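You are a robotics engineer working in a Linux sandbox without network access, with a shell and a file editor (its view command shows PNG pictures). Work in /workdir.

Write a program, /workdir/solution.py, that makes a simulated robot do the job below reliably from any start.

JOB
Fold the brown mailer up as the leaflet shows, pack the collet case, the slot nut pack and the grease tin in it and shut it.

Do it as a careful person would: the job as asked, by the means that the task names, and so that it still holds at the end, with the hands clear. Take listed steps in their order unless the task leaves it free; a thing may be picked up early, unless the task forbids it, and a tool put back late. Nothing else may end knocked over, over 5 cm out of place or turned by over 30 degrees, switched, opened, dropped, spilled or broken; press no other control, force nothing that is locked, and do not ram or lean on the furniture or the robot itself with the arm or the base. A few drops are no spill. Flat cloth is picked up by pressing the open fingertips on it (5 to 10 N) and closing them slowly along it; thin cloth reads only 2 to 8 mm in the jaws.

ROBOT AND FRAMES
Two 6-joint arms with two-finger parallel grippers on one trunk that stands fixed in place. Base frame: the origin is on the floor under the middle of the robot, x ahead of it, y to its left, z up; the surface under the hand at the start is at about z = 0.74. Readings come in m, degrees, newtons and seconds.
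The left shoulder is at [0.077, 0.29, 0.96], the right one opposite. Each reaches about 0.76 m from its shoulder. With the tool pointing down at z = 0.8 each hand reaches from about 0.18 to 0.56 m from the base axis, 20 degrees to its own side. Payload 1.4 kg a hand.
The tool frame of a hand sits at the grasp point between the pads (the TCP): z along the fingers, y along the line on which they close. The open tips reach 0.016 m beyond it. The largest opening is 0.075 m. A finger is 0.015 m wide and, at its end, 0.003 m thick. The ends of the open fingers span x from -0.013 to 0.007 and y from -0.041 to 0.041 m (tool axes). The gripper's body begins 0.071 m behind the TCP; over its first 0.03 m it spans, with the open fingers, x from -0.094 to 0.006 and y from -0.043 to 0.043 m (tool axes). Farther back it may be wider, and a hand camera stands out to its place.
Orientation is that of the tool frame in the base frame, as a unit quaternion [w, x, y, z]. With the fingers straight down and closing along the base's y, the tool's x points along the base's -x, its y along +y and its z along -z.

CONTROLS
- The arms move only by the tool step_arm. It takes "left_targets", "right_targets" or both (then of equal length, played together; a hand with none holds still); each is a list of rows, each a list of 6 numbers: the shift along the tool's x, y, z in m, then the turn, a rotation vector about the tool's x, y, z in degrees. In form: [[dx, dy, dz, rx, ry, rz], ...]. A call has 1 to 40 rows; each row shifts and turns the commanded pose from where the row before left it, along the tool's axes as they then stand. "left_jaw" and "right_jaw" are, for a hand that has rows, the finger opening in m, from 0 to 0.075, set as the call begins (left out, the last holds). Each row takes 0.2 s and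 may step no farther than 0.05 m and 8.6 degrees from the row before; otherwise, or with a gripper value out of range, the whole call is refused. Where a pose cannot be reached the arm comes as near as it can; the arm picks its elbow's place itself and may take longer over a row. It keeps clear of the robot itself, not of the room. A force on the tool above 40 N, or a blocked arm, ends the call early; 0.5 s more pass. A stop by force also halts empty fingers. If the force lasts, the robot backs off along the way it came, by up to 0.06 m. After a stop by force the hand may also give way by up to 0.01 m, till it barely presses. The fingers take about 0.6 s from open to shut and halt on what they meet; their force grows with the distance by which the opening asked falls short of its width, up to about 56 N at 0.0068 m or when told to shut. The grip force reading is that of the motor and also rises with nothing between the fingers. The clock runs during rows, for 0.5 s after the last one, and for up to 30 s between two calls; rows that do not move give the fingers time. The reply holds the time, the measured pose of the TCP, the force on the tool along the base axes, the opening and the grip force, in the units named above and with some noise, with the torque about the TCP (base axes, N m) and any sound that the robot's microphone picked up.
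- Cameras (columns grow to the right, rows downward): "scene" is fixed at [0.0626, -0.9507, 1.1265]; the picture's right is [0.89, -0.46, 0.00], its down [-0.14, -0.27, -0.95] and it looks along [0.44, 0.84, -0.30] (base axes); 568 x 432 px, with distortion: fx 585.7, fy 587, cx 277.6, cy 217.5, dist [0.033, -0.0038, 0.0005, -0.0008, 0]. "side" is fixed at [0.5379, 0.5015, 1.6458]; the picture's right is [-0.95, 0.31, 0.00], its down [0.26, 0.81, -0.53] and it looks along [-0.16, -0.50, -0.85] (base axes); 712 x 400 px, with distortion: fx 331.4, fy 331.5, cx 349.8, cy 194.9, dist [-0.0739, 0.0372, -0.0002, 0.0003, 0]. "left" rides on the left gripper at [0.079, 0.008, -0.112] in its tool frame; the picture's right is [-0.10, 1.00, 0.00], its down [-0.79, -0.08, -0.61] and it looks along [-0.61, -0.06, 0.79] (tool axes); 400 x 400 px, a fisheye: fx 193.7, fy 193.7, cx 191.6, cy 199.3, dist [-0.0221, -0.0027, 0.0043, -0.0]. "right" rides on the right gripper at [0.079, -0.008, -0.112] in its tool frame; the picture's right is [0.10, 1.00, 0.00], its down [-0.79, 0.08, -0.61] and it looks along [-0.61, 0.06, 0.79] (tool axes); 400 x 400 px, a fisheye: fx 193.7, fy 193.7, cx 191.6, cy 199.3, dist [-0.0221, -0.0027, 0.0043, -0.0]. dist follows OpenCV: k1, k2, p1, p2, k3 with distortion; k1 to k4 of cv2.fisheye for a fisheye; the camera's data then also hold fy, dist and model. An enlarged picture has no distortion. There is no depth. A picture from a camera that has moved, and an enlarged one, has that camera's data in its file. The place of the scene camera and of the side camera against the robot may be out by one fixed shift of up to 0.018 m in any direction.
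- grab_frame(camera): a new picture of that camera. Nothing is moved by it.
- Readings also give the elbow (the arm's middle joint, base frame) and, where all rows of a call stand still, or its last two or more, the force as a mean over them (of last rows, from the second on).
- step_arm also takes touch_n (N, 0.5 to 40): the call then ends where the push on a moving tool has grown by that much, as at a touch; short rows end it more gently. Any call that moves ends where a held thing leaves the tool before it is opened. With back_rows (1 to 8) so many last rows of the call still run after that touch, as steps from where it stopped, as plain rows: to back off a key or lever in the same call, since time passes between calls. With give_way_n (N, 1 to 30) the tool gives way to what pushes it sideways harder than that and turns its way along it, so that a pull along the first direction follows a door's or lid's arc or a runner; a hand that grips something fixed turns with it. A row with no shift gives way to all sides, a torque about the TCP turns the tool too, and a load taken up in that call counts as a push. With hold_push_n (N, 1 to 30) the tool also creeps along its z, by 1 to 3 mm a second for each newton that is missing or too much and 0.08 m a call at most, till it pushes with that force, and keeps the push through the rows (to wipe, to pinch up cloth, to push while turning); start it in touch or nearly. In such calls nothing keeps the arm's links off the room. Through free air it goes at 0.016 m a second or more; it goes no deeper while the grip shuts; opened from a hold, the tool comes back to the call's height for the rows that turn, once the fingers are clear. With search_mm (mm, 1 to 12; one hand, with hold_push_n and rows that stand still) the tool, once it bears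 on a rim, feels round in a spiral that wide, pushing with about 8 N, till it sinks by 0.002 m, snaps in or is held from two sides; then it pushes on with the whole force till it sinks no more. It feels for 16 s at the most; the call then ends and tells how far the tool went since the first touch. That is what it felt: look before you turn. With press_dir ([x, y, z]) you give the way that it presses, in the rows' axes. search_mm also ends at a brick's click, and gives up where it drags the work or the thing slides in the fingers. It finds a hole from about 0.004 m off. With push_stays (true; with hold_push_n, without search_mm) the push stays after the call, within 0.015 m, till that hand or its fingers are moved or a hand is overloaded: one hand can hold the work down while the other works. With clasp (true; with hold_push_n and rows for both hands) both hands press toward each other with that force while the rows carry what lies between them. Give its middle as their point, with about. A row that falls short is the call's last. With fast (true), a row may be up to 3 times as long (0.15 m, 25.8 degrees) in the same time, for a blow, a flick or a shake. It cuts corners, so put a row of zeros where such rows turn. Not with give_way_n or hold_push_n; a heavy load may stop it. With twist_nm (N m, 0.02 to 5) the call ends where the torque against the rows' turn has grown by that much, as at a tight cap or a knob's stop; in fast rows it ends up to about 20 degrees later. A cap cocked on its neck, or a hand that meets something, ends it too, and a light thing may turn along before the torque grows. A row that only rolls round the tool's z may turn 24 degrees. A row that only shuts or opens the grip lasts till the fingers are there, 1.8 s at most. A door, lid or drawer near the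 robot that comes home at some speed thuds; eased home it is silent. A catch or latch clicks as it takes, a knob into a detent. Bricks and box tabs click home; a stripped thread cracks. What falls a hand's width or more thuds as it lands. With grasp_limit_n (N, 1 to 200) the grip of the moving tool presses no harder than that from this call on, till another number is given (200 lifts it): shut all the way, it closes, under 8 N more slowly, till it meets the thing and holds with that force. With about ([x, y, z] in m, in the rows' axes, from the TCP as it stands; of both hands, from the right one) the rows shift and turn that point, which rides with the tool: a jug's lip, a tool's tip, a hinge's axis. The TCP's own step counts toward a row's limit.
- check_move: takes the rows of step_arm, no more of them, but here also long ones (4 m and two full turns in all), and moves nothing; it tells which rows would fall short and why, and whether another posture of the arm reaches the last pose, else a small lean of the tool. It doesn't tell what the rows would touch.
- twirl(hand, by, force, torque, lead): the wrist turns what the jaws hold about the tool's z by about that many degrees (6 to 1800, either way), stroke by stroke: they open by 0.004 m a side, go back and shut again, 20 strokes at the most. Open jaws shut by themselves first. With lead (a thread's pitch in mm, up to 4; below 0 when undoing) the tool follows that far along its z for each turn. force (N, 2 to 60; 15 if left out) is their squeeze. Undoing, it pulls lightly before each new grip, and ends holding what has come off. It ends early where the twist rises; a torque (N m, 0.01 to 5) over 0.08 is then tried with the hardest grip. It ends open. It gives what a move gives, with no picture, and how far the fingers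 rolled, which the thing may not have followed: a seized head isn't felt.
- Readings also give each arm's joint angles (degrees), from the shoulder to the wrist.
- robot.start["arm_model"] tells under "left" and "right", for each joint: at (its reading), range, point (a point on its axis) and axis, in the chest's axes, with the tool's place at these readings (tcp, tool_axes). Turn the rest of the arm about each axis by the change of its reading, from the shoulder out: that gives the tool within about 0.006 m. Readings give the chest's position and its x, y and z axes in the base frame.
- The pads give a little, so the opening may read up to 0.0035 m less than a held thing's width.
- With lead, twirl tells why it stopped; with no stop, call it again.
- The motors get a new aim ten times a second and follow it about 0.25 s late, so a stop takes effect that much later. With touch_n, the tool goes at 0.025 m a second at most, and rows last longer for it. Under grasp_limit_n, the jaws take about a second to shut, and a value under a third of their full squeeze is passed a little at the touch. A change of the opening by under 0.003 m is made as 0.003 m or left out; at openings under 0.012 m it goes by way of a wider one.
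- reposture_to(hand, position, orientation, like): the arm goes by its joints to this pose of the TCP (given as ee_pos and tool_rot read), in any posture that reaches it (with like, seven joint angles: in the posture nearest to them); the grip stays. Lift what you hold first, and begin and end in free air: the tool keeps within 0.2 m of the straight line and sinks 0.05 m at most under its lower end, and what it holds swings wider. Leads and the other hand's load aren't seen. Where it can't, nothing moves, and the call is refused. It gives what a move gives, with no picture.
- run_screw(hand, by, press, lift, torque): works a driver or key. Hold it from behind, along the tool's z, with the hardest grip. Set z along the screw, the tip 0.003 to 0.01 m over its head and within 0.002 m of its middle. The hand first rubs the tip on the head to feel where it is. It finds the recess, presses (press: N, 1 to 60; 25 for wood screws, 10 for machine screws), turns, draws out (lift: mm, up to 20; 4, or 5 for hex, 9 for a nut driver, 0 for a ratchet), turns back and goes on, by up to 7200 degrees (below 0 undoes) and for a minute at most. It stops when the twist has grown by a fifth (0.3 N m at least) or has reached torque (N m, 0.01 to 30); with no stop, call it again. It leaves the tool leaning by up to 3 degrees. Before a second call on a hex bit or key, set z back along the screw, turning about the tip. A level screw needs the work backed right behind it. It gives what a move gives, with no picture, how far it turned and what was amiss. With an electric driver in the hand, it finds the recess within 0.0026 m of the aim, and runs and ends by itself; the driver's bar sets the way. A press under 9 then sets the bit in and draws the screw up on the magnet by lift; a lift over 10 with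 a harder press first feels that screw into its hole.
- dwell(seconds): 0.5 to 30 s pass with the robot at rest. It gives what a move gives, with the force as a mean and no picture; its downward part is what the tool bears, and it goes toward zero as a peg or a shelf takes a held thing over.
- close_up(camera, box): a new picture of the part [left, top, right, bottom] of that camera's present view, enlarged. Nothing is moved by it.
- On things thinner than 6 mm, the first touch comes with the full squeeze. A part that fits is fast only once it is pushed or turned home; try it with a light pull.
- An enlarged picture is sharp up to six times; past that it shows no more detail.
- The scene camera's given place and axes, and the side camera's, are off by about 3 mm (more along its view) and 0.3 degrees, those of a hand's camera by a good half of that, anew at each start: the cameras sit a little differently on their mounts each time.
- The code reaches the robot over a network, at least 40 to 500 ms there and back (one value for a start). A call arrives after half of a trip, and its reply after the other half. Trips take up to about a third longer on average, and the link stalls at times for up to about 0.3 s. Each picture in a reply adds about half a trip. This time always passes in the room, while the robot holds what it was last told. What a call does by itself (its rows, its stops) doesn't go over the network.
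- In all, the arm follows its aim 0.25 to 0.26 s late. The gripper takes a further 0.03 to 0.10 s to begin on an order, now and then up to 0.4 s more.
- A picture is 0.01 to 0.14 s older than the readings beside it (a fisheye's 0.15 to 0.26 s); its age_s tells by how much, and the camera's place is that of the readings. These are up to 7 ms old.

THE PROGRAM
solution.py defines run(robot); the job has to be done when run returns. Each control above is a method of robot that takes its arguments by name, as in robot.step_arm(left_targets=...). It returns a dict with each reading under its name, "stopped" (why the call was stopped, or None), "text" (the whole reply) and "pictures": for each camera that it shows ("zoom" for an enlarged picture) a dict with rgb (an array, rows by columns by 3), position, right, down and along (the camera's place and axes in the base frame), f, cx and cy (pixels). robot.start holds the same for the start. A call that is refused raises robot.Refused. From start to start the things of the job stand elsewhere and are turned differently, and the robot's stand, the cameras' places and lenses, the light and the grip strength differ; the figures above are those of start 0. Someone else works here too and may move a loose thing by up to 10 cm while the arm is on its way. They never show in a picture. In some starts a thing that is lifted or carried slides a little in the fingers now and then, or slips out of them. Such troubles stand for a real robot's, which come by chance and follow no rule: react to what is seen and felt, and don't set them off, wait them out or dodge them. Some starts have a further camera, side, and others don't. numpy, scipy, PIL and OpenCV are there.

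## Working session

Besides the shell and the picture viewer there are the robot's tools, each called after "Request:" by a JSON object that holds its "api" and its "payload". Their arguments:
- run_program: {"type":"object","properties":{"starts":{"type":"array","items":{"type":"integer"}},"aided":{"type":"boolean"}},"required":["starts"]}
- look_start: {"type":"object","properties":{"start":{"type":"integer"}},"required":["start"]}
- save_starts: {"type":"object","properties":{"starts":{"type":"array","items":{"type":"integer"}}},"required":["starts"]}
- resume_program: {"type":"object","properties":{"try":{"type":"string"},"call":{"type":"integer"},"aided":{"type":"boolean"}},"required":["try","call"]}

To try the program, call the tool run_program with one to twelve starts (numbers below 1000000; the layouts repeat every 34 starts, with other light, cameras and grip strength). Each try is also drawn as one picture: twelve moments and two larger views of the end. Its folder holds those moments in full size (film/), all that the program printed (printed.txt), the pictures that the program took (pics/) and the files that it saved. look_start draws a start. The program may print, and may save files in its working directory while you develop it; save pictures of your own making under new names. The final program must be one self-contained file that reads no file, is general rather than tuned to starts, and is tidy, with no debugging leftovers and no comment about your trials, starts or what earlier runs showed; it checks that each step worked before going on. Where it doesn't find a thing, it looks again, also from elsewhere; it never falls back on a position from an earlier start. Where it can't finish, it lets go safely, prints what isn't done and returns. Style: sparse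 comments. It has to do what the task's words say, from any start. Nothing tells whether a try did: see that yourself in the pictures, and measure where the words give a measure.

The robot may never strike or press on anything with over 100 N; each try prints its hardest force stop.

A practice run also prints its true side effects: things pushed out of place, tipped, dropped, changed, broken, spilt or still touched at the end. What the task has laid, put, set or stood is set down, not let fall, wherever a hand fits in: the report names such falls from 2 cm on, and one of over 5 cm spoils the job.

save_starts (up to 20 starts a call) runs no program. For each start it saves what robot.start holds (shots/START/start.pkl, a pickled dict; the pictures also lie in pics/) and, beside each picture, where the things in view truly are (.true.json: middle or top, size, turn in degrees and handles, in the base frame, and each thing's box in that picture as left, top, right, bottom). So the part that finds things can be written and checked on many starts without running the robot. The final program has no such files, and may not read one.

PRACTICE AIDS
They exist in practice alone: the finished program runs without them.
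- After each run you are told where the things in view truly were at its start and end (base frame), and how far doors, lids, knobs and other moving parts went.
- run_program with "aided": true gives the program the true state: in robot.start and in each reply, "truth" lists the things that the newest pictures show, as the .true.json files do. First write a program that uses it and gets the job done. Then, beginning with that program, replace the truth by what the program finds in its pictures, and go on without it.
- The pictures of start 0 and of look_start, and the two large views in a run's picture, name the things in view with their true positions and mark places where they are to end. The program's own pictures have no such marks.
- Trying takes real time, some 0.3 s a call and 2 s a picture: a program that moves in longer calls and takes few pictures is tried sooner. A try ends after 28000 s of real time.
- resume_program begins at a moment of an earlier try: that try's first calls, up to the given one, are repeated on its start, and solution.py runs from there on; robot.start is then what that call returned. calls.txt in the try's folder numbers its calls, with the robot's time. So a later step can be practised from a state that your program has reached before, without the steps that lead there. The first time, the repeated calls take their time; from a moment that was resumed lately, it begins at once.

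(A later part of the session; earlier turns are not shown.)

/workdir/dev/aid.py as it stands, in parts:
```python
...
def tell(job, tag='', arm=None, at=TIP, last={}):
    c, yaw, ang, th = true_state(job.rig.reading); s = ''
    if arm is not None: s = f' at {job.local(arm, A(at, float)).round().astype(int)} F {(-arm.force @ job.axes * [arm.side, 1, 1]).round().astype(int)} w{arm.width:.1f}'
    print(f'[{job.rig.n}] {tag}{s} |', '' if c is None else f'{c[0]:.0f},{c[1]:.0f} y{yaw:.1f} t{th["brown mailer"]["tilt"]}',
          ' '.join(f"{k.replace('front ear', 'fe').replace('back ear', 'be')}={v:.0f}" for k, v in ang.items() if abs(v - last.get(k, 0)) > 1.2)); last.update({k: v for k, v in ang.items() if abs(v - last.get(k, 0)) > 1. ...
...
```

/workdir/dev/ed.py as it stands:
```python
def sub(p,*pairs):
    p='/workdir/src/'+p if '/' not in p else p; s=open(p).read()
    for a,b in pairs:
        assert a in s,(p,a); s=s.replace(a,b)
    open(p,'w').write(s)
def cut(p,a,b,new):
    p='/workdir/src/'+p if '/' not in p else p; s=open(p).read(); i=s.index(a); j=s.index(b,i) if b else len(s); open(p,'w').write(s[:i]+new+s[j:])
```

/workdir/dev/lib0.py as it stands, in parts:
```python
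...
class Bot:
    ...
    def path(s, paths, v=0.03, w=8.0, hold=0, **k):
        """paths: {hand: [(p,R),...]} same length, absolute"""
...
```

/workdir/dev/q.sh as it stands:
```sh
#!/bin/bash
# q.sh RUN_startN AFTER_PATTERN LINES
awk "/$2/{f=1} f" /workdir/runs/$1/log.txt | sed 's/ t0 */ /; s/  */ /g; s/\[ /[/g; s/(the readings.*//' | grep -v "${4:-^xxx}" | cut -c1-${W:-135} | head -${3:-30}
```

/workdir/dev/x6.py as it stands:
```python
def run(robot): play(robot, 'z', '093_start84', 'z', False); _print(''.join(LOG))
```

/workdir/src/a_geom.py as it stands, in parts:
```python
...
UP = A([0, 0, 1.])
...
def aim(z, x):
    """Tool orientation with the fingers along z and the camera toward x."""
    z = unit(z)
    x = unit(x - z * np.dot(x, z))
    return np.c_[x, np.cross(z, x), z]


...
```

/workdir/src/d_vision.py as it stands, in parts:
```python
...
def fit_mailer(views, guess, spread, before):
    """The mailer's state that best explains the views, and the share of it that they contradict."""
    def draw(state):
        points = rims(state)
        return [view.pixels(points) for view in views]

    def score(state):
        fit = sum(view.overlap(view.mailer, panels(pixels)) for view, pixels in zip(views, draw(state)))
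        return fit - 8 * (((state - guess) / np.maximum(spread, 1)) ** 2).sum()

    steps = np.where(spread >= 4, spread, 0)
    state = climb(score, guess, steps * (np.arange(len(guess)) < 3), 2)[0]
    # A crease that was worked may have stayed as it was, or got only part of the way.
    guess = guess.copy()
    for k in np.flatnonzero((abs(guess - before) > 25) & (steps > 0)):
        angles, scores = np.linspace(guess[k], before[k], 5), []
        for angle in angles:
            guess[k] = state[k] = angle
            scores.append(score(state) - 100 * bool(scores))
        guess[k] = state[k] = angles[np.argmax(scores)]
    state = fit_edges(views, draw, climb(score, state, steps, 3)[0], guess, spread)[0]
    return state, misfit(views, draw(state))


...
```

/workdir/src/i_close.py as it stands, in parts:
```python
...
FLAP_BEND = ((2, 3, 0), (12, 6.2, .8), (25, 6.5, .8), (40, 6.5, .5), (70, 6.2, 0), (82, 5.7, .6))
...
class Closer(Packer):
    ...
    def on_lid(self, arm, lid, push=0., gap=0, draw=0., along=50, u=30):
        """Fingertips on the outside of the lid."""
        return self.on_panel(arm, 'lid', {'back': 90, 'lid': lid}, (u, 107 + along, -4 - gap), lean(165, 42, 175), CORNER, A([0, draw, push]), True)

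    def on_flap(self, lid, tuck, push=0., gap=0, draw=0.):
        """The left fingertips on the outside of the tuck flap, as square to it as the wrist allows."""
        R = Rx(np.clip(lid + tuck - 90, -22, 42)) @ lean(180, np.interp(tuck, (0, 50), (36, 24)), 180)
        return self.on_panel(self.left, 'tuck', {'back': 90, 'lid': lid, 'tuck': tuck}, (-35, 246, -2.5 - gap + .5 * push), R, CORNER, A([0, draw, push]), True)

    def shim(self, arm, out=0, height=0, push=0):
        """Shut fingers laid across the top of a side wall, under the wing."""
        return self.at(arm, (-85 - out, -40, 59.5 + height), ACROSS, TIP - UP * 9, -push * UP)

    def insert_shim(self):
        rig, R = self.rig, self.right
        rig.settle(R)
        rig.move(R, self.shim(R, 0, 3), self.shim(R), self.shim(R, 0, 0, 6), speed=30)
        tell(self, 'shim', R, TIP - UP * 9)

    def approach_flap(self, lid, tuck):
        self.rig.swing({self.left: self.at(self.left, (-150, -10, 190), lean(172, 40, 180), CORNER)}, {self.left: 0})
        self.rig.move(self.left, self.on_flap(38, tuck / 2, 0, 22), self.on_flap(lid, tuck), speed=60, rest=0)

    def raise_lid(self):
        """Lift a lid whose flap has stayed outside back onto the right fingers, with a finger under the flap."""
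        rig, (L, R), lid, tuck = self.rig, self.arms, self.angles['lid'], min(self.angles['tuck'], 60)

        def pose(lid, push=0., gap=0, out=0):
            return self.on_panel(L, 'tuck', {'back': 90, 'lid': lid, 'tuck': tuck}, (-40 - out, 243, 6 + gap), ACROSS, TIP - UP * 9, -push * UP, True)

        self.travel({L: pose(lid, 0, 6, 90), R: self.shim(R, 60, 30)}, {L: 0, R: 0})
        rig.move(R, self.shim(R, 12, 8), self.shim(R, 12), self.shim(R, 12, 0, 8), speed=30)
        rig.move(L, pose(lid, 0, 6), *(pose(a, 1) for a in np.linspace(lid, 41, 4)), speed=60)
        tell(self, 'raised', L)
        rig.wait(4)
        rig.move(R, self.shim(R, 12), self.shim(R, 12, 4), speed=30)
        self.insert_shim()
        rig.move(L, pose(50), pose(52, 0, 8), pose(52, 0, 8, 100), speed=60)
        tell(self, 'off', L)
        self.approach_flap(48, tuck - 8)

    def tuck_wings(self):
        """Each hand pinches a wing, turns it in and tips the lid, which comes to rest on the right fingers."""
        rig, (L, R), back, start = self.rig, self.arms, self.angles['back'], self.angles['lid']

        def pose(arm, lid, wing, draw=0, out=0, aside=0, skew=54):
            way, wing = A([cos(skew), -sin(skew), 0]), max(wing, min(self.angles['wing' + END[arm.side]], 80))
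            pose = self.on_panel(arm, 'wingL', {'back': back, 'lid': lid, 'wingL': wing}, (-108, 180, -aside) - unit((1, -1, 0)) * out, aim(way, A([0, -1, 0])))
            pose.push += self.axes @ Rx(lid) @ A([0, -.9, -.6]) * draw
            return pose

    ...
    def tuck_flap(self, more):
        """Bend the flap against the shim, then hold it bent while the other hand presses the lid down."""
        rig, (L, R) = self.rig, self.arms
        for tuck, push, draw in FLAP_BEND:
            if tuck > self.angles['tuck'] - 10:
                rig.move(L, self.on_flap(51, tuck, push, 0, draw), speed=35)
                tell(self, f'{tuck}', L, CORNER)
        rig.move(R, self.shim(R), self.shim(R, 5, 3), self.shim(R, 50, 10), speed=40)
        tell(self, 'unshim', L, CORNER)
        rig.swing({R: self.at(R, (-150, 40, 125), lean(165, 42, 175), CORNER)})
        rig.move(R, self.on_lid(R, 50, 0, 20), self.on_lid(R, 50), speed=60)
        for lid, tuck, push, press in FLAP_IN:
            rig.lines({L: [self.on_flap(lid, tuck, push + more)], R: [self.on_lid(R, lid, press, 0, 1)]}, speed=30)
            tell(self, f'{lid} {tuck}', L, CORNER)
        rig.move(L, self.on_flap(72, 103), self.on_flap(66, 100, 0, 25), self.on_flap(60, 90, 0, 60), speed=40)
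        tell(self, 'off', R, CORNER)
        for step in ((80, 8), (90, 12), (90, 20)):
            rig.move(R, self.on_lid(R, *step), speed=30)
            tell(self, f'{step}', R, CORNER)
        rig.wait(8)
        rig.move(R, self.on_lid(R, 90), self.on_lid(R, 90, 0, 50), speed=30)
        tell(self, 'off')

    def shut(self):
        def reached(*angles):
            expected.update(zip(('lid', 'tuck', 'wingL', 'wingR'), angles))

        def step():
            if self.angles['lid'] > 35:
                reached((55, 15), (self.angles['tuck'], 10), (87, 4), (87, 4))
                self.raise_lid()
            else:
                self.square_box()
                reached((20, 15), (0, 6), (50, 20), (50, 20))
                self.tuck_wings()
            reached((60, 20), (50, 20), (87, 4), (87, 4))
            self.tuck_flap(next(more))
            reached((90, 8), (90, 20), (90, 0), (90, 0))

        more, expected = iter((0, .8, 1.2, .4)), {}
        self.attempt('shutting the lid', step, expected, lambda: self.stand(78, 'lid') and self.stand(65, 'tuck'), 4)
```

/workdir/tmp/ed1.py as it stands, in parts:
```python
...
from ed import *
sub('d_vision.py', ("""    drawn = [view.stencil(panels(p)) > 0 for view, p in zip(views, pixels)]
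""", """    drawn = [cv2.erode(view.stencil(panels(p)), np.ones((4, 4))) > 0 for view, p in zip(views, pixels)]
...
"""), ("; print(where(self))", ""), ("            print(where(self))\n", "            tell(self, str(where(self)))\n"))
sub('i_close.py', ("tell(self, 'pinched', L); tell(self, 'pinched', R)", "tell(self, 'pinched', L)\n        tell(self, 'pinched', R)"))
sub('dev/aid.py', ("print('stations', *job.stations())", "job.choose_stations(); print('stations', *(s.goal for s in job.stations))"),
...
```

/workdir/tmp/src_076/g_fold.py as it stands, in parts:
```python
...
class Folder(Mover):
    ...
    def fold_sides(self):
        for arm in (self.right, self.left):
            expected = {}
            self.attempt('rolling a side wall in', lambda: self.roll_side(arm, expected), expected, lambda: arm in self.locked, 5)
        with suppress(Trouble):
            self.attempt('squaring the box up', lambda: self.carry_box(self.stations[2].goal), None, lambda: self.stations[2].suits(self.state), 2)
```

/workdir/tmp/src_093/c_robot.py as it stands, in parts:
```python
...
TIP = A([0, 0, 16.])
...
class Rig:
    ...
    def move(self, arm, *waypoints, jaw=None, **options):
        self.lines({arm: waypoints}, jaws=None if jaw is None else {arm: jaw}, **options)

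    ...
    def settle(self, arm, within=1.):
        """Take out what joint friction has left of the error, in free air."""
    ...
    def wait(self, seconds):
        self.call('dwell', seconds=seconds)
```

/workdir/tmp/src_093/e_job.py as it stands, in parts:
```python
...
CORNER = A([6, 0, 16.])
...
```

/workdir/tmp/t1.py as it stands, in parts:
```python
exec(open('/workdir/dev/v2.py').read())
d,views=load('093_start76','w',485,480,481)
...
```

Request:
{"api": "resume_program", "payload": {"try": "093_start84", "call": 593, "aided": true}}

```text
start 84: the program ran to its end; ended at 1284 s after 33 calls; force stops 0; side effects: none; picture: runs/108_start84/film.png
truly, at the start (base frame, m): brown mailer middle [0.466, 0.046, 0.741], turned -156.0 degrees; collet case middle [0.487, -0.252, 0.75], turned -88.0 degrees; brown mailer inside top [0.468, 0.043, 0.743], turned -156.0 degrees; slot nut pack middle [0.407, -0.246, 0.751], turned 85.0 degrees; grease tin middle [0.347, 0.173, 0.749], turned 97.0 degrees; brown mailer right front ear middle [0.33, 0.073, 0.741], turned to -0.0 degrees (shut 90.0, open 0.0); brown mailer right lid wing middle [0.439, -0.141, 0.741], turned to 0.0 degrees (shut 90.0, open 0.0); brown mailer right back ear middle [0.395, -0.072, 0.741], turned to 0.0 degrees (shut 90.0, open 0.0); brown mailer right outer wall middle [0.356, -0.002, 0.741], turned to -0.0 degrees (shut 90.0, open 0.0); brown mailer front wall middle [0.434, 0.12, 0.741], turned to 0.0 degrees (shut 90.0, open 0.0); brown mailer right wall top middle [0.329, -0.014, 0.741], turned to 0.0 degrees (shut 90.0, open 0.0); brown mailer right inner wall middle [0.302, -0.026, 0.741], turned to 0.0 degrees (shut 90.0, open 0.0); brown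 mailer lid middle [0.531, -0.099, 0.741], turned to -0.0 degrees (shut 90.0, open 0.0); brown mailer back wall middle [0.499, -0.027, 0.741], turned to -0.0 degrees (shut 90.0, open 0.0); brown mailer tuck flap middle [0.561, -0.168, 0.741], turned to -0.0 degrees (shut 90.0, open 0.0); brown mailer left front ear middle [0.538, 0.165, 0.741], turned to -0.0 degrees (shut 90.0, open 0.0)
truly, at the end (base frame, m): brown mailer middle [0.432, 0.05, 0.741], turned -128.0 degrees; collet case middle [0.406, 0.006, 0.753], turned -36.0 degrees; brown mailer inside top [0.435, 0.048, 0.743], turned -128.0 degrees; slot nut pack middle [0.457, 0.101, 0.754], turned -42.0 degrees; grease tin middle [0.43, 0.059, 0.752], turned 70.0 degrees; brown mailer left lid wing middle [0.506, 0.112, 0.838], turned to 51.2 degrees (shut 90.0, open 0.0); brown mailer left wall top middle [0.487, 0.122, 0.795], turned to 81.3 degrees (shut 90.0, open 0.0); brown mailer right lid wing middle [0.391, -0.037, 0.838], turned to 51.9 degrees (shut 90.0, open 0.0); brown mailer tuck flap middle [0.425, 0.055, 0.895], turned to 55.7 degrees (shut 90.0, open 0.0); brown mailer left outer wall middle [0.489, 0.124, 0.768], turned to 89.5 degrees (shut 90.0, open 0.0); brown mailer left inner wall middle [0.485, 0.119, 0.77], turned to 97.8 degrees (shut 90.0, open 0.0); brown mailer lid middle [0.46, 0.029, 0.843], turned to 24.7 degrees (shut 90.0, open 0.0); brown mailer right wall top middle [0.377, -0.021, 0.795], turned to 81.9 degrees (shut 90.0, open 0.0); brown mailer right outer wall middle [0.375, -0.024, 0.768], turned to 89.5 degrees (shut 90.0, open 0.0); brown mailer front wall middle [0.389, 0.083, 0.768], turned to 90.5 degrees (shut 90.0, open 0.0); brown mailer right inner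 wall middle [0.379, -0.018, 0.769], turned to 97.2 degrees (shut 90.0, open 0.0)
truly, parts that move: brown mailer right front ear turns from 90 (shut) to 0 (open) degrees: -0 at the start, -0 to -0 on the way, -0 at the end; brown mailer right lid wing turns from 90 (shut) to 0 (open) degrees: 0 at the start, 0 to 88.4 on the way, 51.9 at the end; brown mailer right back ear turns from 90 (shut) to 0 (open) degrees: 0 at the start, 0 to 0 on the way, 0 at the end; brown mailer right outer wall turns from 90 (shut) to 0 (open) degrees: -0 at the start, -0 to 90.4 on the way, 89.5 at the end; brown mailer front wall turns from 90 (shut) to 0 (open) degrees: 0 at the start, 0 to 91.1 on the way, 90.5 at the end; brown mailer right wall top turns from 90 (shut) to 0 (open) degrees: 0 at the start, 0 to 81.9 on the way, 81.9 at the end; brown mailer right inner wall turns from 90 (shut) to 0 (open) degrees: 0 at the start, 0 to 97.2 on the way, 97.2 at the end; brown mailer lid turns from 90 (shut) to 0 (open) degrees: -0 at the start, -0 to 68.7 on the way, 24.7 at the end
[623] off | 365,24 y-76.7 t0 
[626] seen [ 426.1   53.6 -127. ] err [-5.9  3.6  0.5] lid=25/82 tuck=56/95 wingL=51/90 wingR=52/90
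== saved z at call 626 t=1284

[596] raised at [-36 -44 128] F [1 0 3] w0.0 | 402,28 y-86.6 t1 front=91 back=91 lid=26 tuck=42 wingL=80 outerL=90 topL=80 innerL=99 wingR=82 outerR=90 topR=82
[602] shim at [-85 -38  56] F [ 1  1 -6] w0.0 | 402,28 y-86.3 t1 wingL=78 wingR=78
[603] off at [-131  -58  100] F [-2  1  0] w0.0 | 402,28 y-86.3 t0 tuck=44
[606] 40 at [-51 -77 103] F [ 0 -2  0] w0.0 | 402,28 y-86.3 t0 tuck=56
[607] 70 at [-51 -61  90] F [ 0 -1  0] w0.0 | 402,28 y-86.3 t0 
[608] 82 at [-50 -57  86] F [ 0  0 -1] w0.0 | 402,28 y-86.3 t0 
[609] unshim at [-50 -57  86] F [1 0 0] w0.0 | 402,28 y-86.3 t0 
[612] 52 86 at [-49 -52  88] F [ 1  0 -1] w0.0 | 391,28 y-82.3 t0 
[613] 53 102 at [-44 -36  93] F [0 2 0] w0.0 | 387,28 y-80.9 t0 
[614] 54 118 at [-44 -28  90] F [ 2  5 -1] w0.0 | 387,28 y-80.9 t0 
[615] 62 116 at [-44 -26  82] F [ 3  4 -2] w0.0 | 387,28 y-80.9 t0 tuck=66
[616] 68 110 at [-35 -24  80] F [ 1 -1 -2] w0.0 | 387,28 y-81.1 t0 tuck=56
[617] 72 105 at [-36 -29  71] F [ 0  0 -2] w0.0 | 379,26 y-79.8 t0 
[618] off at [32 12 73] F [ 0 -4 -4] w0.0 | 378,26 y-79.8 t0 
[619] (80, 8) at [28 16 65] F [-1  0 -2] w0.0 | 377,26 y-79.5 t0 
[620] (90, 12) at [23 23 49] F [ -1  -3 -10] w0.0 | 376,25 y-79.2 t0 wingL=79
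[621] (90, 20) at [22 22 46] F [  0  -1 -19] w0.0 | 376,25 y-79.2 t0 wingR=79
[623] off | 365,24 y-76.7 t0 
[626] seen [ 426.1   53.6 -127. ] err [-5.9  3.6  0.5] lid=25/82 tuck=56/95 wingL=51/90 wingR=52/90
== saved z at call 626 t=1284
```

```bash
cd /workdir; cat > tmp/e1.py <<'E'
import sys; sys.path.insert(0,'/workdir/dev')
from ed import *
sub('d_vision.py', ('''    # A crease that was worked may have stayed as it was, or got only part of the way.
    guess = guess.copy()
    for k in np.flatnonzero((abs(guess - before) > 25) & (steps > 0)):
        angles, scores = np.linspace(guess[k], before[k], 5), []
''', '''    # A crease that was worked may have stayed as it was, or lie anywhere short of its aim.
    guess = guess.copy()
    for k in 3 + np.flatnonzero((np.maximum(guess, before) > 25)[3:] & (steps >= 8)[3:]):
        angles, scores = (*np.linspace(guess[k], 0, 5), before[k]), []
'''))
sub('i_close.py', ("*(pose(a, 1) for a in np.linspace(lid, 41, 4))", "*(pose(a, 1) for a in np.linspace(lid, 54, 3))"),
("rig.move(L, pose(50), pose(52, 0, 8), pose(52, 0, 8, 100), speed=60)", "rig.move(L, pose(58), pose(60, 0, 8), pose(60, 0, 8, 100), speed=60)"))
E
python3 tmp/e1.py; dev/b.sh dev/x6.py
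```

```text
ok
```

Request:
{"api": "resume_program", "payload": {"try": "093_start84", "call": 593, "aided": true}}

```text
start 84: the program ran to its end; ended at 1548 s after 133 calls; force stops 0; side effects: none; picture: runs/109_start84/film.png
truly, at the start (base frame, m): brown mailer middle [0.466, 0.046, 0.741], turned -156.0 degrees; collet case middle [0.487, -0.252, 0.75], turned -88.0 degrees; brown mailer inside top [0.468, 0.043, 0.743], turned -156.0 degrees; slot nut pack middle [0.407, -0.246, 0.751], turned 85.0 degrees; grease tin middle [0.347, 0.173, 0.749], turned 97.0 degrees; brown mailer right front ear middle [0.33, 0.073, 0.741], turned to -0.0 degrees (shut 90.0, open 0.0); brown mailer right lid wing middle [0.439, -0.141, 0.741], turned to 0.0 degrees (shut 90.0, open 0.0); brown mailer right back ear middle [0.395, -0.072, 0.741], turned to 0.0 degrees (shut 90.0, open 0.0); brown mailer right outer wall middle [0.356, -0.002, 0.741], turned to -0.0 degrees (shut 90.0, open 0.0); brown mailer front wall middle [0.434, 0.12, 0.741], turned to 0.0 degrees (shut 90.0, open 0.0); brown mailer right wall top middle [0.329, -0.014, 0.741], turned to 0.0 degrees (shut 90.0, open 0.0); brown mailer right inner wall middle [0.302, -0.026, 0.741], turned to 0.0 degrees (shut 90.0, open 0.0); brown mailer lid middle [0.531, -0.099, 0.741], turned to -0.0 degrees (shut 90.0, open 0.0); brown mailer back wall middle [0.499, -0.027, 0.741], turned to -0.0 degrees (shut 90.0, open 0.0); brown mailer tuck flap middle [0.561, -0.168, 0.741], turned to -0.0 degrees (shut 90.0, open 0.0); brown mailer left front ear middle [0.538, 0.165, 0.741], turned to -0.0 degrees (shut 90.0, open 0.0)
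truly, at the end (base frame, m): brown mailer middle [0.409, 0.027, 0.741], turned -92.0 degrees; slot nut pack middle [0.406, 0.079, 0.754], turned -8.0 degrees; brown mailer left wall top middle [0.412, 0.117, 0.795], turned to 80.5 degrees (shut 90.0, open 0.0); brown mailer right wall top middle [0.406, -0.063, 0.795], turned to 82.2 degrees (shut 90.0, open 0.0); brown mailer left lid wing middle [0.408, 0.109, 0.795], turned to 88.1 degrees (shut 90.0, open 0.0); brown mailer right lid wing middle [0.402, -0.056, 0.795], turned to 88.1 degrees (shut 90.0, open 0.0); brown mailer right outer wall middle [0.406, -0.067, 0.768], turned to 89.5 degrees (shut 90.0, open 0.0); brown mailer left outer wall middle [0.412, 0.12, 0.768], turned to 89.5 degrees (shut 90.0, open 0.0); brown mailer left inner wall middle [0.412, 0.113, 0.77], turned to 98.6 degrees (shut 90.0, open 0.0); brown mailer lid middle [0.412, 0.027, 0.812], turned to 68.8 degrees (shut 90.0, open 0.0); brown mailer back wall middle [0.462, 0.025, 0.768], turned to 91.4 degrees (shut 90.0, open 0.0); brown mailer tuck flap middle [0.342, 0.029, 0.82], turned to 44.1 degrees (shut 90.0, open 0.0); brown mailer front wall middle [0.356, 0.028, 0.768], turned to 91.1 degrees (shut 90.0, open 0.0); leaflet middle [0.645, -0.481, 0.873], turned -90.0 degrees
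truly, parts that move: brown mailer right front ear turns from 90 (shut) to 0 (open) degrees: -0 at the start, -0 to -0 on the way, -0 at the end; brown mailer right lid wing turns from 90 (shut) to 0 (open) degrees: 0 at the start, 0 to 88.6 on the way, 88.1 at the end; brown mailer right back ear turns from 90 (shut) to 0 (open) degrees: 0 at the start, 0 to 0 on the way, 0 at the end; brown mailer right outer wall turns from 90 (shut) to 0 (open) degrees: -0 at the start, -0 to 90.5 on the way, 89.5 at the end; brown mailer front wall turns from 90 (shut) to 0 (open) degrees: 0 at the start, 0 to 91.5 on the way, 91.1 at the end; brown mailer right wall top turns from 90 (shut) to 0 (open) degrees: 0 at the start, 0 to 82.2 on the way, 82.2 at the end; brown mailer right inner wall turns from 90 (shut) to 0 (open) degrees: 0 at the start, 0 to 0 on the way, 0 at the end; brown mailer lid turns from 90 (shut) to 0 (open) degrees: -0 at the start, -0 to 87 on the way, 68.8 at the end
61  82] F [ 0  1 -1] w0.0 | 413,26 y-93.7 t0 tuck=58
[676] unshim at [-49 -61  82] F [ 0  0 -1] w0.0 | 413,26 y-93.7 t0 tuck=56
[679] 52 86 at [-51 -59  80] F [-1  2  0] w0.0 | 413,26 y-94.0 t0 tuck=58
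[680] 53 102 at [-50 -55  71] F [1 7 1] w0.0 | 413,26 y-94.0 t0 tuck=71
[681] 54 118 at [-50 -41  71] F [1 6 0] w0.0 | 413,26 y-94.0 t1 lid=45 tuck=88
[682] 62 116 at [-51 -39  66] F [2 5 1] w0.0 | 413,27 y-94.0 t0 tuck=94
[683] 68 110 at [-50 -38  61] F [2 5 0] w0.0 | 413,27 y-94.0 t0 lid=47 tuck=96
[684] 72 105 at [-50 -38  58] F [1 3 2] w0.0 | 413,27 y-94.0 t0 lid=49
[685] off at [28  5 75] F [ 0 -2 -2] w0.0 | 412,26 y-93.5 t0 front=89 lid=60 tuck=49
[686] (80, 8) at [24 -3 55] F [ 1 -1 -8] w0.0 | 412,26 y-93.4 t0 lid=85
[687] (90, 12) at [23 -2 53] F [  1   1 -17] w0.0 | 412,26 y-93.4 t0 tuck=43
[688] (90, 20) at [21 -5 50] F [  0   0 -20] w0.0 | 412,26 y-93.4 t0 tuck=40
[690] off | 412,26 y-93.4 t0 front=91 lid=69 tuck=44
[693] seen [406.8  29.5 -93.3] err [-5.2  3.5  0.1] topR=82/79
[696] raised at [-34 -61 106] F [0 0 1] w0.0 | 410,27 y-91.8 t1 lid=39 tuck=41 wingL=86
[702] shim at [-83 -35  56] F [ 1 -1 -6] w0.0 | 409,27 y-91.5 t0 wingR=86
[703] off at [-134  -64   86] F [ 0  0 -1] w0.0 | 409,27 y-91.5 t0 lid=42 tuck=44
[706] 40 at [-47 -76 106] F [ 0 -1  0] w0.0 | 409,27 y-91.5 t0 lid=49 tuck=61 wingL=87 wingR=87
[707] 70 at [-50 -69  90] F [-1  0  0] w0.0 | 409,27 y-91.5 t0 tuck=73
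[708] 82 at [-51 -63  84] F [ 0  1 -1] w0.0 | 409,27 y-91.5 t0 tuck=76
[709] unshim at [-50 -63  84] F [1 1 0] w0.0 | 409,27 y-91.8 t0 tuck=56
[712] 52 86 at [-51 -61  81] F [0 1 0] w0.0 | 410,27 y-92.1 t0 tuck=61
[713] 53 102 at [-51 -55  71] F [1 5 1] w0.0 | 410,27 y-92.1 t0 tuck=74
[714] 54 118 at [-51 -44  71] F [2 6 2] w0.0 | 410,27 y-92.1 t3 tuck=86
[715] 62 116 at [-52 -42  66] F [1 5 1] w0.0 | 410,27 y-92.1 t2 tuck=91
[716] 68 110 at [-51 -42  60] F [1 2 1] w0.0 | 410,27 y-92.1 t0 tuck=96
[717] 72 105 at [-50 -42  57] F [1 3 0] w0.0 | 410,27 y-92.1 t0 lid=50
[718] off at [30  6 75] F [ 0 -2 -3] w0.0 | 409,27 y-91.8 t0 lid=60 tuck=48
[719] (80, 8) at [27 -1 55] F [-1 -1 -8] w0.0 | 409,27 y-91.8 t0 lid=86
[720] (90, 12) at [26  0 53] F [  1  -1 -16] w0.0 | 409,27 y-91.8 t0 tuck=45
[721] (90, 20) at [23 -2 49] F [  0  -1 -21] w0.0 | 409,27 y-91.8 t0 tuck=41
[723] off | 409,27 y-91.8 t0 lid=69 tuck=44
[726] seen [404.3  30.1 -91.7] err [-4.7  3.1  0.1] topR=82/78
FAILED Trouble('shutting the lid failed') [('shut', 1867), ('attempt', 933)]
[726]  | 409,27 y-91.8 t0
```

```bash
cd /workdir; cat > tmp/e1.py <<'E'
import sys; sys.path.insert(0,'/workdir/dev')
from ed import *
cut('i_close.py', "    def insert_shim(self", "    def approach_flap(", "")
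sub('i_close.py', ('"""Lift a lid whose flap has stayed outside back onto the right fingers, with a finger under the flap."""', '"""Lift a lid whose flap has stayed outside, with a finger under the flap, and bend the flap anew."""'),
("np.linspace(lid, 54, 3)", "np.linspace(lid, min(lid, 64), 2)"),
('''        rig.wait(4)
        rig.move(R, self.shim(R, 12), self.shim(R, 12, 4), speed=30)
        self.insert_shim()
        rig.move(L, pose(58), pose(60, 0, 8), pose(60, 0, 8, 100), speed=60)
        tell(self, 'off', L)
        self.approach_flap(48, tuck - 8)
''', '''        rig.move(L, pose(66, 0, 4), pose(66, 0, 8, 100), speed=60)
        tell(self, 'off', L)
        self.approach_flap(50, tuck - 8)
        rig.move(L, self.on_flap(51, 60, 2), self.on_flap(51, 76, 4), speed=35)
        tell(self, 'bent', L, CORNER)
        rig.move(R, self.shim(R, 12), self.shim(R, 14, 4), self.shim(R, 50, 10), speed=40)
'''),
('''        self.insert_shim()

    def tuck_flap(self, more):
        """Bend the flap against the shim, then hold it bent while the other hand presses the lid down."""
        rig, (L, R) = self.rig, self.arms
        for tuck, push, draw in FLAP_BEND:
            if tuck > self.angles['tuck'] - 10:
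                rig.move(L, self.on_flap(51, tuck, push, 0, draw), speed=35)
                tell(self, f'{tuck}', L, CORNER)
        rig.move(R, self.shim(R), self.shim(R, 5, 3), self.shim(R, 50, 10), speed=40)
        tell(self, 'unshim', L, CORNER)
''', '''        rig.settle(R)
        rig.move(R, self.shim(R, 0, 3), self.shim(R), self.shim(R, 0, 0, 6), speed=30)
        tell(self, 'shim', R, TIP - UP * 9)

    def bend_flap(self):
        """Bend the flap while the lid rests on the right fingers, then draw these out."""
        rig, (L, R) = self.rig, self.arms
        for tuck, push, draw in FLAP_BEND:
            rig.move(L, self.on_flap(51, tuck, push, 0, draw), speed=35)
        rig.move(R, self.shim(R), self.shim(R, 5, 3), self.shim(R, 50, 10), speed=40)
        tell(self, 'unshim', L, CORNER)

    def press_home(self, more):
        """Hold the flap bent in while the other hand presses the lid down."""
        rig, (L, R) = self.rig, self.arms
'''),
('''                self.tuck_wings()
            reached((60, 20), (50, 20), (87, 4), (87, 4))
            self.tuck_flap(next(more))
''', '''                self.tuck_wings()
                reached((50, 15), (40, 20), (87, 4), (87, 4))
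                self.bend_flap()
            reached((60, 20), (50, 20), (87, 4), (87, 4))
            self.press_home(next(more))
'''))
E
python3 tmp/e1.py; dev/b.sh dev/x6.py
```

```text
ok
```

Request:
{"api": "resume_program", "payload": {"try": "093_start84", "call": 593, "aided": true}}

```text
start 84: the program ran to its end; ended at 1407 s after 80 calls; force stops 0; side effects: none; picture: runs/110_start84/film.png
truly, at the start (base frame, m): brown mailer middle [0.466, 0.046, 0.741], turned -156.0 degrees; collet case middle [0.487, -0.252, 0.75], turned -88.0 degrees; brown mailer inside top [0.468, 0.043, 0.743], turned -156.0 degrees; slot nut pack middle [0.407, -0.246, 0.751], turned 85.0 degrees; grease tin middle [0.347, 0.173, 0.749], turned 97.0 degrees; brown mailer right front ear middle [0.33, 0.073, 0.741], turned to -0.0 degrees (shut 90.0, open 0.0); brown mailer right lid wing middle [0.439, -0.141, 0.741], turned to 0.0 degrees (shut 90.0, open 0.0); brown mailer right back ear middle [0.395, -0.072, 0.741], turned to 0.0 degrees (shut 90.0, open 0.0); brown mailer right outer wall middle [0.356, -0.002, 0.741], turned to -0.0 degrees (shut 90.0, open 0.0); brown mailer front wall middle [0.434, 0.12, 0.741], turned to 0.0 degrees (shut 90.0, open 0.0); brown mailer right wall top middle [0.329, -0.014, 0.741], turned to 0.0 degrees (shut 90.0, open 0.0); brown mailer right inner wall middle [0.302, -0.026, 0.741], turned to 0.0 degrees (shut 90.0, open 0.0); brown mailer lid middle [0.531, -0.099, 0.741], turned to -0.0 degrees (shut 90.0, open 0.0); brown mailer back wall middle [0.499, -0.027, 0.741], turned to -0.0 degrees (shut 90.0, open 0.0); brown mailer tuck flap middle [0.561, -0.168, 0.741], turned to -0.0 degrees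 (shut 90.0, open 0.0); brown mailer left front ear middle [0.538, 0.165, 0.741], turned to -0.0 degrees (shut 90.0, open 0.0)
truly, at the end (base frame, m): brown mailer middle [0.427, 0.026, 0.741], turned -101.0 degrees; collet case middle [0.418, -0.028, 0.753], turned -10.0 degrees; slot nut pack middle [0.429, 0.078, 0.754], turned -16.0 degrees; grease tin middle [0.416, 0.03, 0.752], turned 95.0 degrees; brown mailer left lid wing middle [0.445, 0.107, 0.821], turned to 86.6 degrees (shut 90.0, open 0.0); brown mailer left wall top middle [0.443, 0.114, 0.795], turned to 80.4 degrees (shut 90.0, open 0.0); brown mailer right lid wing middle [0.415, -0.057, 0.821], turned to 86.5 degrees (shut 90.0, open 0.0); brown mailer left outer wall middle [0.444, 0.118, 0.768], turned to 89.5 degrees (shut 90.0, open 0.0); brown mailer right wall top middle [0.41, -0.063, 0.795], turned to 84.1 degrees (shut 90.0, open 0.0); brown mailer left inner wall middle [0.442, 0.111, 0.77], turned to 98.7 degrees (shut 90.0, open 0.0); brown mailer right outer wall middle [0.41, -0.066, 0.768], turned to 89.5 degrees (shut 90.0, open 0.0); brown mailer tuck flap middle [0.387, 0.033, 0.873], turned to 44.7 degrees (shut 90.0, open 0.0); brown mailer right inner wall middle [0.411, -0.059, 0.769], turned to 95.1 degrees (shut 90.0, open 0.0); brown mailer lid middle [0.444, 0.022, 0.833], turned to 41.9 degrees (shut 90.0, open 0.0); brown mailer back wall middle [0.479, 0.016, 0.768], turned to 90.6 degrees (shut 90.0, open 0.0); brown mailer front wall middle [0.374, 0.035, 0.768], turned to 90.6 degrees (shut 90.0, open 0.0)
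truly, parts that move: brown mailer right front ear turns from 90 (shut) to 0 (open) degrees: -0 at the start, -0 to -0 on the way, -0 at the end; brown mailer right lid wing turns from 90 (shut) to 0 (open) degrees: 0 at the start, 0 to 92.3 on the way, 86.5 at the end; brown mailer right back ear turns from 90 (shut) to 0 (open) degrees: 0 at the start, 0 to 0 on the way, 0 at the end; brown mailer right outer wall turns from 90 (shut) to 0 (open) degrees: -0 at the start, -0 to 90.4 on the way, 89.5 at the end; brown mailer front wall turns from 90 (shut) to 0 (open) degrees: 0 at the start, 0 to 91.5 on the way, 90.6 at the end; brown mailer right wall top turns from 90 (shut) to 0 (open) degrees: 0 at the start, 0 to 84.1 on the way, 84.1 at the end; brown mailer right inner wall turns from 90 (shut) to 0 (open) degrees: 0 at the start, 0 to 95.1 on the way, 95.1 at the end; brown mailer lid turns from 90 (shut) to 0 (open) degrees: -0 at the start, -0 to 87 on the way, 41.9 at the end
6,28 y-93.7 t0 lid=70 tuck=64
[607] 62 116 at [-38 -19  90] F [ 0  0 -1] w0.0 | 415,27 y-93.5 t0 lid=79 tuck=56
[608] 68 110 at [-36 -25  79] F [-1 -1  0] w0.0 | 415,27 y-93.5 t0 lid=83
[609] 72 105 at [-37 -28  72] F [ 0  0 -1] w0.0 | 415,27 y-93.4 t0 lid=85
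[610] off at [ 20 -14  58] F [-1 -3 -2] w0.0 | 415,27 y-93.4 t0 tuck=54
[611] (80, 8) at [ 20 -14  55] F [ 1  1 -8] w0.0 | 415,27 y-93.4 t0 tuck=45
[612] (90, 12) at [ 19 -13  53] F [  1  -1 -15] w0.0 | 415,27 y-93.4 t0 lid=86 tuck=39
[613] (90, 20) at [ 18 -14  51] F [  1  -1 -21] w0.0 | 415,27 y-93.4 t0 tuck=35
[615] off | 415,27 y-93.5 t0 lid=75 tuck=44
[618] seen [409.9  30.9 -93.2] err [-5.1  3.9  0.3] topR=82/79
[621] raised at [-33 -67  84] F [ 0 -1  2] w0.0 | 415,27 y-93.7 t0 lid=49 tuck=43
[622] off at [-133  -64   71] F [-1  1  0] w0.0 | 415,27 y-93.7 t0 tuck=44
[625] bent at [-40 -57  97] F [0 0 0] w0.0 | 415,27 y-93.7 t0 lid=53 tuck=70
[629] 52 86 at [-41 -56  86] F [-1  2 -1] w0.0 | 415,27 y-93.7 t0 lid=57 tuck=80
[630] 53 102 at [-40 -48  80] F [ 0  5 -1] w0.0 | 415,27 y-93.7 t0 tuck=98
[631] 54 118 at [-41 -34  81] F [1 7 0] w0.0 | 426,27 y-99.8 t0 lid=66 tuck=86
[632] 62 116 at [-42 -31  77] F [ 0  4 -2] w0.0 | 429,27 y-101.4 t0 lid=75 tuck=62
[633] 68 110 at [-33 -17  88] F [ 0  0 -1] w0.0 | 428,26 y-100.8 t0 lid=81 tuck=56
[634] 72 105 at [-35 -22  78] F [ 0 -1 -1] w0.0 | 427,26 y-100.8 t0 lid=85
[635] off at [ 21 -10  58] F [-1 -2 -2] w0.0 | 427,26 y-100.8 t0 tuck=55
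[636] (80, 8) at [ 20 -10  55] F [ 0 -1 -8] w0.0 | 427,26 y-100.8 t0 tuck=47
[637] (90, 12) at [19 -9 53] F [  1   0 -15] w0.0 | 427,26 y-100.8 t0 lid=86 tuck=39
[638] (90, 20) at [ 17 -11  50] F [  1   1 -22] w0.0 | 427,26 y-100.8 t0 tuck=36
[640] off | 428,26 y-101.1 t0 lid=71 tuck=45
[643] seen [ 422.4   29.7 -100.6] err [-5.6  3.7  0.5] front=91/87 topR=82/79
[647] raised at [-34 -67  84] F [0 1 1] w0.0 | 427,26 y-100.8 t0 lid=49 tuck=42
[648] off at [-133  -66   71] F [-2  1 -1] w0.0 | 427,26 y-100.8 t0 tuck=45
shutting the lid: the left arm cannot reach
[658] seen [ 421.9   30.5 -100.6] err [-6.1  4.5  0.2] tuck=45/41 topR=84/79
[662] raised at [-37 -50 114] F [1 0 2] w0.0 | 427,26 y-100.8 t3 lid=43 tuck=43 topR=84
[663] off at [-131  -65   70] F [0 0 1] w0.0 | 427,26 y-100.5 t0 tuck=45
shutting the lid: the left arm cannot reach
[673] seen [ 421.    28.6 -100.2] err [-6.   2.6  0.4] topR=84/79
FAILED Trouble('shutting the lid failed') [('shut', 1867), ('attempt', 933)]
[673]  | 427,26 y-100.6 t0 lid=42 wingR=86
```

```bash
cd /workdir; dev/q.sh 110_start84 'raised' 22
```

```text
[596] raised at [-32 -68 85] F [0 0 2] w0.0 | 403,28 y-86.6 front=91 back=91 lid=48 tuck=43 wingL=87 outerL=90 topL=80 innerL=99 wingR=
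[597] off at [-133 -65 71] F [-1 0 1] w0.0 | 403,28 y-86.6 
[600] bent at [-40 -56 97] F [0 1 -3] w0.0 | 403,28 y-86.8 lid=52 tuck=73
[604] 52 86 at [-41 -55 88] F [-1 3 -2] w0.0 | 403,28 y-86.9 lid=56 tuck=79
[605] 53 102 at [-40 -48 81] F [1 6 0] w0.0 | 403,28 y-86.9 tuck=98
[606] 54 118 at [-40 -31 85] F [1 4 -2] w0.0 | 416,28 y-93.7 lid=70 tuck=64
[607] 62 116 at [-38 -19 90] F [0 0 -1] w0.0 | 415,27 y-93.5 lid=79 tuck=56
[608] 68 110 at [-36 -25 79] F [-1 -1 0] w0.0 | 415,27 y-93.5 lid=83
[609] 72 105 at [-37 -28 72] F [0 0 -1] w0.0 | 415,27 y-93.4 lid=85
[610] off at [20 -14 58] F [-1 -3 -2] w0.0 | 415,27 y-93.4 tuck=54
[611] (80, 8) at [20 -14 55] F [1 1 -8] w0.0 | 415,27 y-93.4 tuck=45
[612] (90, 12) at [19 -13 53] F [1 -1 -15] w0.0 | 415,27 y-93.4 lid=86 tuck=39
[613] (90, 20) at [18 -14 51] F [1 -1 -21] w0.0 | 415,27 y-93.4 tuck=35
[615] off | 415,27 y-93.5 lid=75 tuck=44
[618] seen [409.9 30.9 -93.2] err [-5.1 3.9 0.3] topR=82/79
[621] raised at [-33 -67 84] F [0 -1 2] w0.0 | 415,27 y-93.7 lid=49 tuck=43
[622] off at [-133 -64 71] F [-1 1 0] w0.0 | 415,27 y-93.7 tuck=44
[625] bent at [-40 -57 97] F [0 0 0] w0.0 | 415,27 y-93.7 lid=53 tuck=70
[629] 52 86 at [-41 -56 86] F [-1 2 -1] w0.0 | 415,27 y-93.7 lid=57 tuck=80
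[630] 53 102 at [-40 -48 80] F [0 5 -1] w0.0 | 415,27 y-93.7 tuck=98
[631] 54 118 at [-41 -34 81] F [1 7 0] w0.0 | 426,27 y-99.8 lid=66 tuck=86
[632] 62 116 at [-42 -31 77] F [0 4 -2] w0.0 | 429,27 y-101.4 lid=75 tuck=62
```

```bash
cd /workdir; cat > tmp/e1.py <<'E'
import sys; sys.path.insert(0,'/workdir/dev')
from ed import *
sub('i_close.py', ('''        rig.move(L, self.on_flap(51, 60, 2), self.on_flap(51, 76, 4), speed=35)
        tell(self, 'bent', L, CORNER)
''', '''        rig.move(L, *(self.on_flap(51, *stage) for stage in ((60, 2), (76, 4), (100, 5.5, 0, 1), (125, 5.5, 0, 1.5))), speed=35)
        tell(self, 'bent', L, CORNER)
        rig.wait(8)
        rig.move(L, self.on_flap(51, 105, 3), self.on_flap(51, 84, 1.5), speed=35)
        tell(self, 'bent', L, CORNER)
'''), ("self.shim(R, 12, 0, 8)", "self.shim(R, 12, 0, 10)"),
("self.on_lid(R, lid, press, 0, 1)", "self.on_lid(R, lid, press, 0, press * .4)"),
("def press_home(self, more):", "def press_home(self, share):"), ("push + more", "push * share"),
("self.press_home(next(more))", "self.press_home(.75 if again else 1)"),
("            if self.angles['lid'] > 35:", "            again = self.angles['lid'] > 35\n            if again:"),
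("more, expected = iter((0, .8, 1.2, .4)), {}", "expected = {}"))
E
python3 tmp/e1.py; dev/b.sh dev/x6.py
```

```text
ok
```

Request:
{"api": "resume_program", "payload": {"try": "093_start84", "call": 593, "aided": true}}

```text
start 84: the program ran to its end; ended at 1361 s after 54 calls; force stops 0; side effects: none; picture: runs/111_start84/film.png
truly, at the start (base frame, m): brown mailer middle [0.466, 0.046, 0.741], turned -156.0 degrees; collet case middle [0.487, -0.252, 0.75], turned -88.0 degrees; brown mailer inside top [0.468, 0.043, 0.743], turned -156.0 degrees; slot nut pack middle [0.407, -0.246, 0.751], turned 85.0 degrees; grease tin middle [0.347, 0.173, 0.749], turned 97.0 degrees; brown mailer right front ear middle [0.33, 0.073, 0.741], turned to -0.0 degrees (shut 90.0, open 0.0); brown mailer right lid wing middle [0.439, -0.141, 0.741], turned to 0.0 degrees (shut 90.0, open 0.0); brown mailer right back ear middle [0.395, -0.072, 0.741], turned to 0.0 degrees (shut 90.0, open 0.0); brown mailer right outer wall middle [0.356, -0.002, 0.741], turned to -0.0 degrees (shut 90.0, open 0.0); brown mailer front wall middle [0.434, 0.12, 0.741], turned to 0.0 degrees (shut 90.0, open 0.0); brown mailer right wall top middle [0.329, -0.014, 0.741], turned to 0.0 degrees (shut 90.0, open 0.0); brown mailer right inner wall middle [0.302, -0.026, 0.741], turned to 0.0 degrees (shut 90.0, open 0.0); brown mailer lid middle [0.531, -0.099, 0.741], turned to -0.0 degrees (shut 90.0, open 0.0); brown mailer back wall middle [0.499, -0.027, 0.741], turned to -0.0 degrees (shut 90.0, open 0.0); brown mailer tuck flap middle [0.561, -0.168, 0.741], turned to -0.0 degrees (shut 90.0, open 0.0); brown mailer left front ear middle [0.538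, 0.165, 0.741], turned to -0.0 degrees (shut 90.0, open 0.0)
truly, at the end (base frame, m): brown mailer right wall top middle [0.409, -0.065, 0.795], turned to 82.4 degrees (shut 90.0, open 0.0); brown mailer left wall top middle [0.414, 0.115, 0.795], turned to 80.4 degrees (shut 90.0, open 0.0); brown mailer right outer wall middle [0.409, -0.068, 0.768], turned to 89.5 degrees (shut 90.0, open 0.0); brown mailer right lid wing middle [0.41, -0.057, 0.773], turned to 88.8 degrees (shut 90.0, open 0.0); brown mailer right inner wall middle [0.409, -0.061, 0.769], turned to 96.8 degrees (shut 90.0, open 0.0); brown mailer left outer wall middle [0.414, 0.119, 0.768], turned to 89.5 degrees (shut 90.0, open 0.0); brown mailer left lid wing middle [0.414, 0.108, 0.773], turned to 88.8 degrees (shut 90.0, open 0.0); brown mailer left inner wall middle [0.414, 0.112, 0.77], turned to 98.7 degrees (shut 90.0, open 0.0); brown mailer lid middle [0.412, 0.025, 0.792], turned to 91.4 degrees (shut 90.0, open 0.0); brown mailer back wall middle [0.465, 0.024, 0.768], turned to 91.1 degrees (shut 90.0, open 0.0); brown mailer tuck flap middle [0.36, 0.027, 0.767], turned to 88.1 degrees (shut 90.0, open 0.0); brown mailer front wall middle [0.357, 0.027, 0.768], turned to 89.3 degrees (shut 90.0, open 0.0); leaflet middle [0.645, -0.481, 0.873], turned -90.0 degrees
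truly, parts that move: brown mailer right front ear turns from 90 (shut) to 0 (open) degrees: -0 at the start, -0 to -0 on the way, -0 at the end; brown mailer right lid wing turns from 90 (shut) to 0 (open) degrees: 0 at the start, 0 to 88.8 on the way, 88.8 at the end; brown mailer right back ear turns from 90 (shut) to 0 (open) degrees: 0 at the start, 0 to 0 on the way, 0 at the end; brown mailer right outer wall turns from 90 (shut) to 0 (open) degrees: -0 at the start, -0 to 90 on the way, 89.5 at the end; brown mailer front wall turns from 90 (shut) to 0 (open) degrees: 0 at the start, 0 to 91.5 on the way, 89.3 at the end; brown mailer right wall top turns from 90 (shut) to 0 (open) degrees: 0 at the start, 0 to 82.5 on the way, 82.4 at the end; brown mailer right inner wall turns from 90 (shut) to 0 (open) degrees: 0 at the start, 0 to 96.8 on the way, 96.8 at the end; brown mailer lid turns from 90 (shut) to 0 (open) degrees: -0 at the start, -0 to 91.4 on the way, 91.4 at the end
.0 | 403,28 y-86.9 t0 front=91 back=91 lid=48 tuck=43 wingL=87 outerL=90 topL=80 innerL=99 wingR=88 outerR=90 topR=82
[597] off at [-132  -65   72] F [-1  0  2] w0.0 | 403,28 y-86.9 t0 tuck=44
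[600] bent at [-40 -30  86] F [-1  5 -2] w0.0 | 404,28 y-87.6 t0 back=88 lid=53 tuck=120
[602] bent at [-39 -51 100] F [-1 -1  0] w0.0 | 405,28 y-87.9 t0 tuck=75
[606] 52 86 at [-42 -52  92] F [ 0  1 -2] w0.0 | 405,28 y-87.9 t0 back=90 lid=57
[607] 53 102 at [-41 -46  83] F [ 1  3 -1] w0.0 | 405,28 y-87.9 t0 lid=59 tuck=96
[608] 54 118 at [-38 -39  82] F [ 1  8 -4] w0.0 | 408,28 y-89.5 t0 lid=65 tuck=98
[609] 62 116 at [-35 -41  75] F [ 0  5 -3] w0.0 | 408,28 y-89.5 t0 
[610] 68 110 at [-36 -44  65] F [ 0  5 -2] w0.0 | 408,28 y-89.5 t0 
[611] 72 105 at [-36 -46  57] F [ 0  4 -2] w0.0 | 408,28 y-89.5 t0 
[612] off at [ 26 -11  74] F [ 1 -2 -2] w0.0 | 408,28 y-89.4 t0 back=91 lid=71 tuck=71
[613] (80, 8) at [ 23 -13  59] F [-1  0 -4] w0.0 | 408,27 y-89.4 t0 lid=82 tuck=68
[614] (90, 12) at [ 21 -12  54] F [  1   1 -14] w0.0 | 408,27 y-89.4 t0 lid=86 tuck=51
[615] (90, 20) at [ 20 -15  51] F [  0  -1 -21] w0.0 | 408,27 y-89.4 t0 tuck=46
[617] off | 408,27 y-89.5 t0 lid=69 tuck=57
[620] seen [402.5  30.8 -89.2] err [-5.5  3.8  0.3] 
[623] raised at [-32 -63  78] F [1 0 1] w0.0 | 410,25 y-90.6 t0 lid=49 tuck=55
[624] off at [-133  -59   68] F [0 0 0] w0.0 | 410,25 y-90.6 t0 tuck=57
[627] bent at [-44 -27  85] F [ 0  4 -2] w0.0 | 410,26 y-90.6 t0 back=89 tuck=122
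[629] bent at [-39 -50  99] F [-1 -1  0] w0.0 | 411,26 y-90.9 t0 tuck=80
[633] 52 86 at [-42 -51  91] F [ 0  1 -2] w0.0 | 410,26 y-90.9 t0 lid=56 tuck=78
[634] 53 102 at [-41 -46  84] F [1 3 0] w0.0 | 410,26 y-90.9 t0 lid=58 tuck=92
[635] 54 118 at [-40 -37  82] F [ 2  5 -1] w0.0 | 411,26 y-91.2 t0 lid=62 tuck=112
[636] 62 116 at [-42 -40  68] F [0 3 0] w0.0 | 411,25 y-91.5 t0 lid=70 tuck=108
[637] 68 110 at [-42 -44  58] F [ 1  3 -1] w0.0 | 411,25 y-91.5 t0 back=91 lid=76 tuck=102
[638] 72 105 at [-41 -45  54] F [-1  2  0] w0.0 | 412,25 y-91.5 t0 lid=79 tuck=99
[639] off at [ 26 -11  64] F [-1 -2 -3] w0.0 | 411,25 y-91.5 t0 
[640] (80, 8) at [ 24 -11  56] F [ 0 -1 -3] w0.0 | 411,25 y-91.5 t0 lid=86 tuck=94
[641] (90, 12) at [ 22 -10  48] F [  0   0 -16] w0.0 | 411,25 y-91.5 t0 front=89 lid=91 tuck=88 wingL=89
[642] (90, 20) at [ 21 -11  46] F [  1   1 -20] w0.0 | 411,25 y-91.5 t0 
[644] off | 411,25 y-91.5 t0 
[647] seen [405.9  28.3 -91.3] err [-5.1  3.3  0.2] lid=91/83 topR=82/78
== saved z at call 647 t=1361
```

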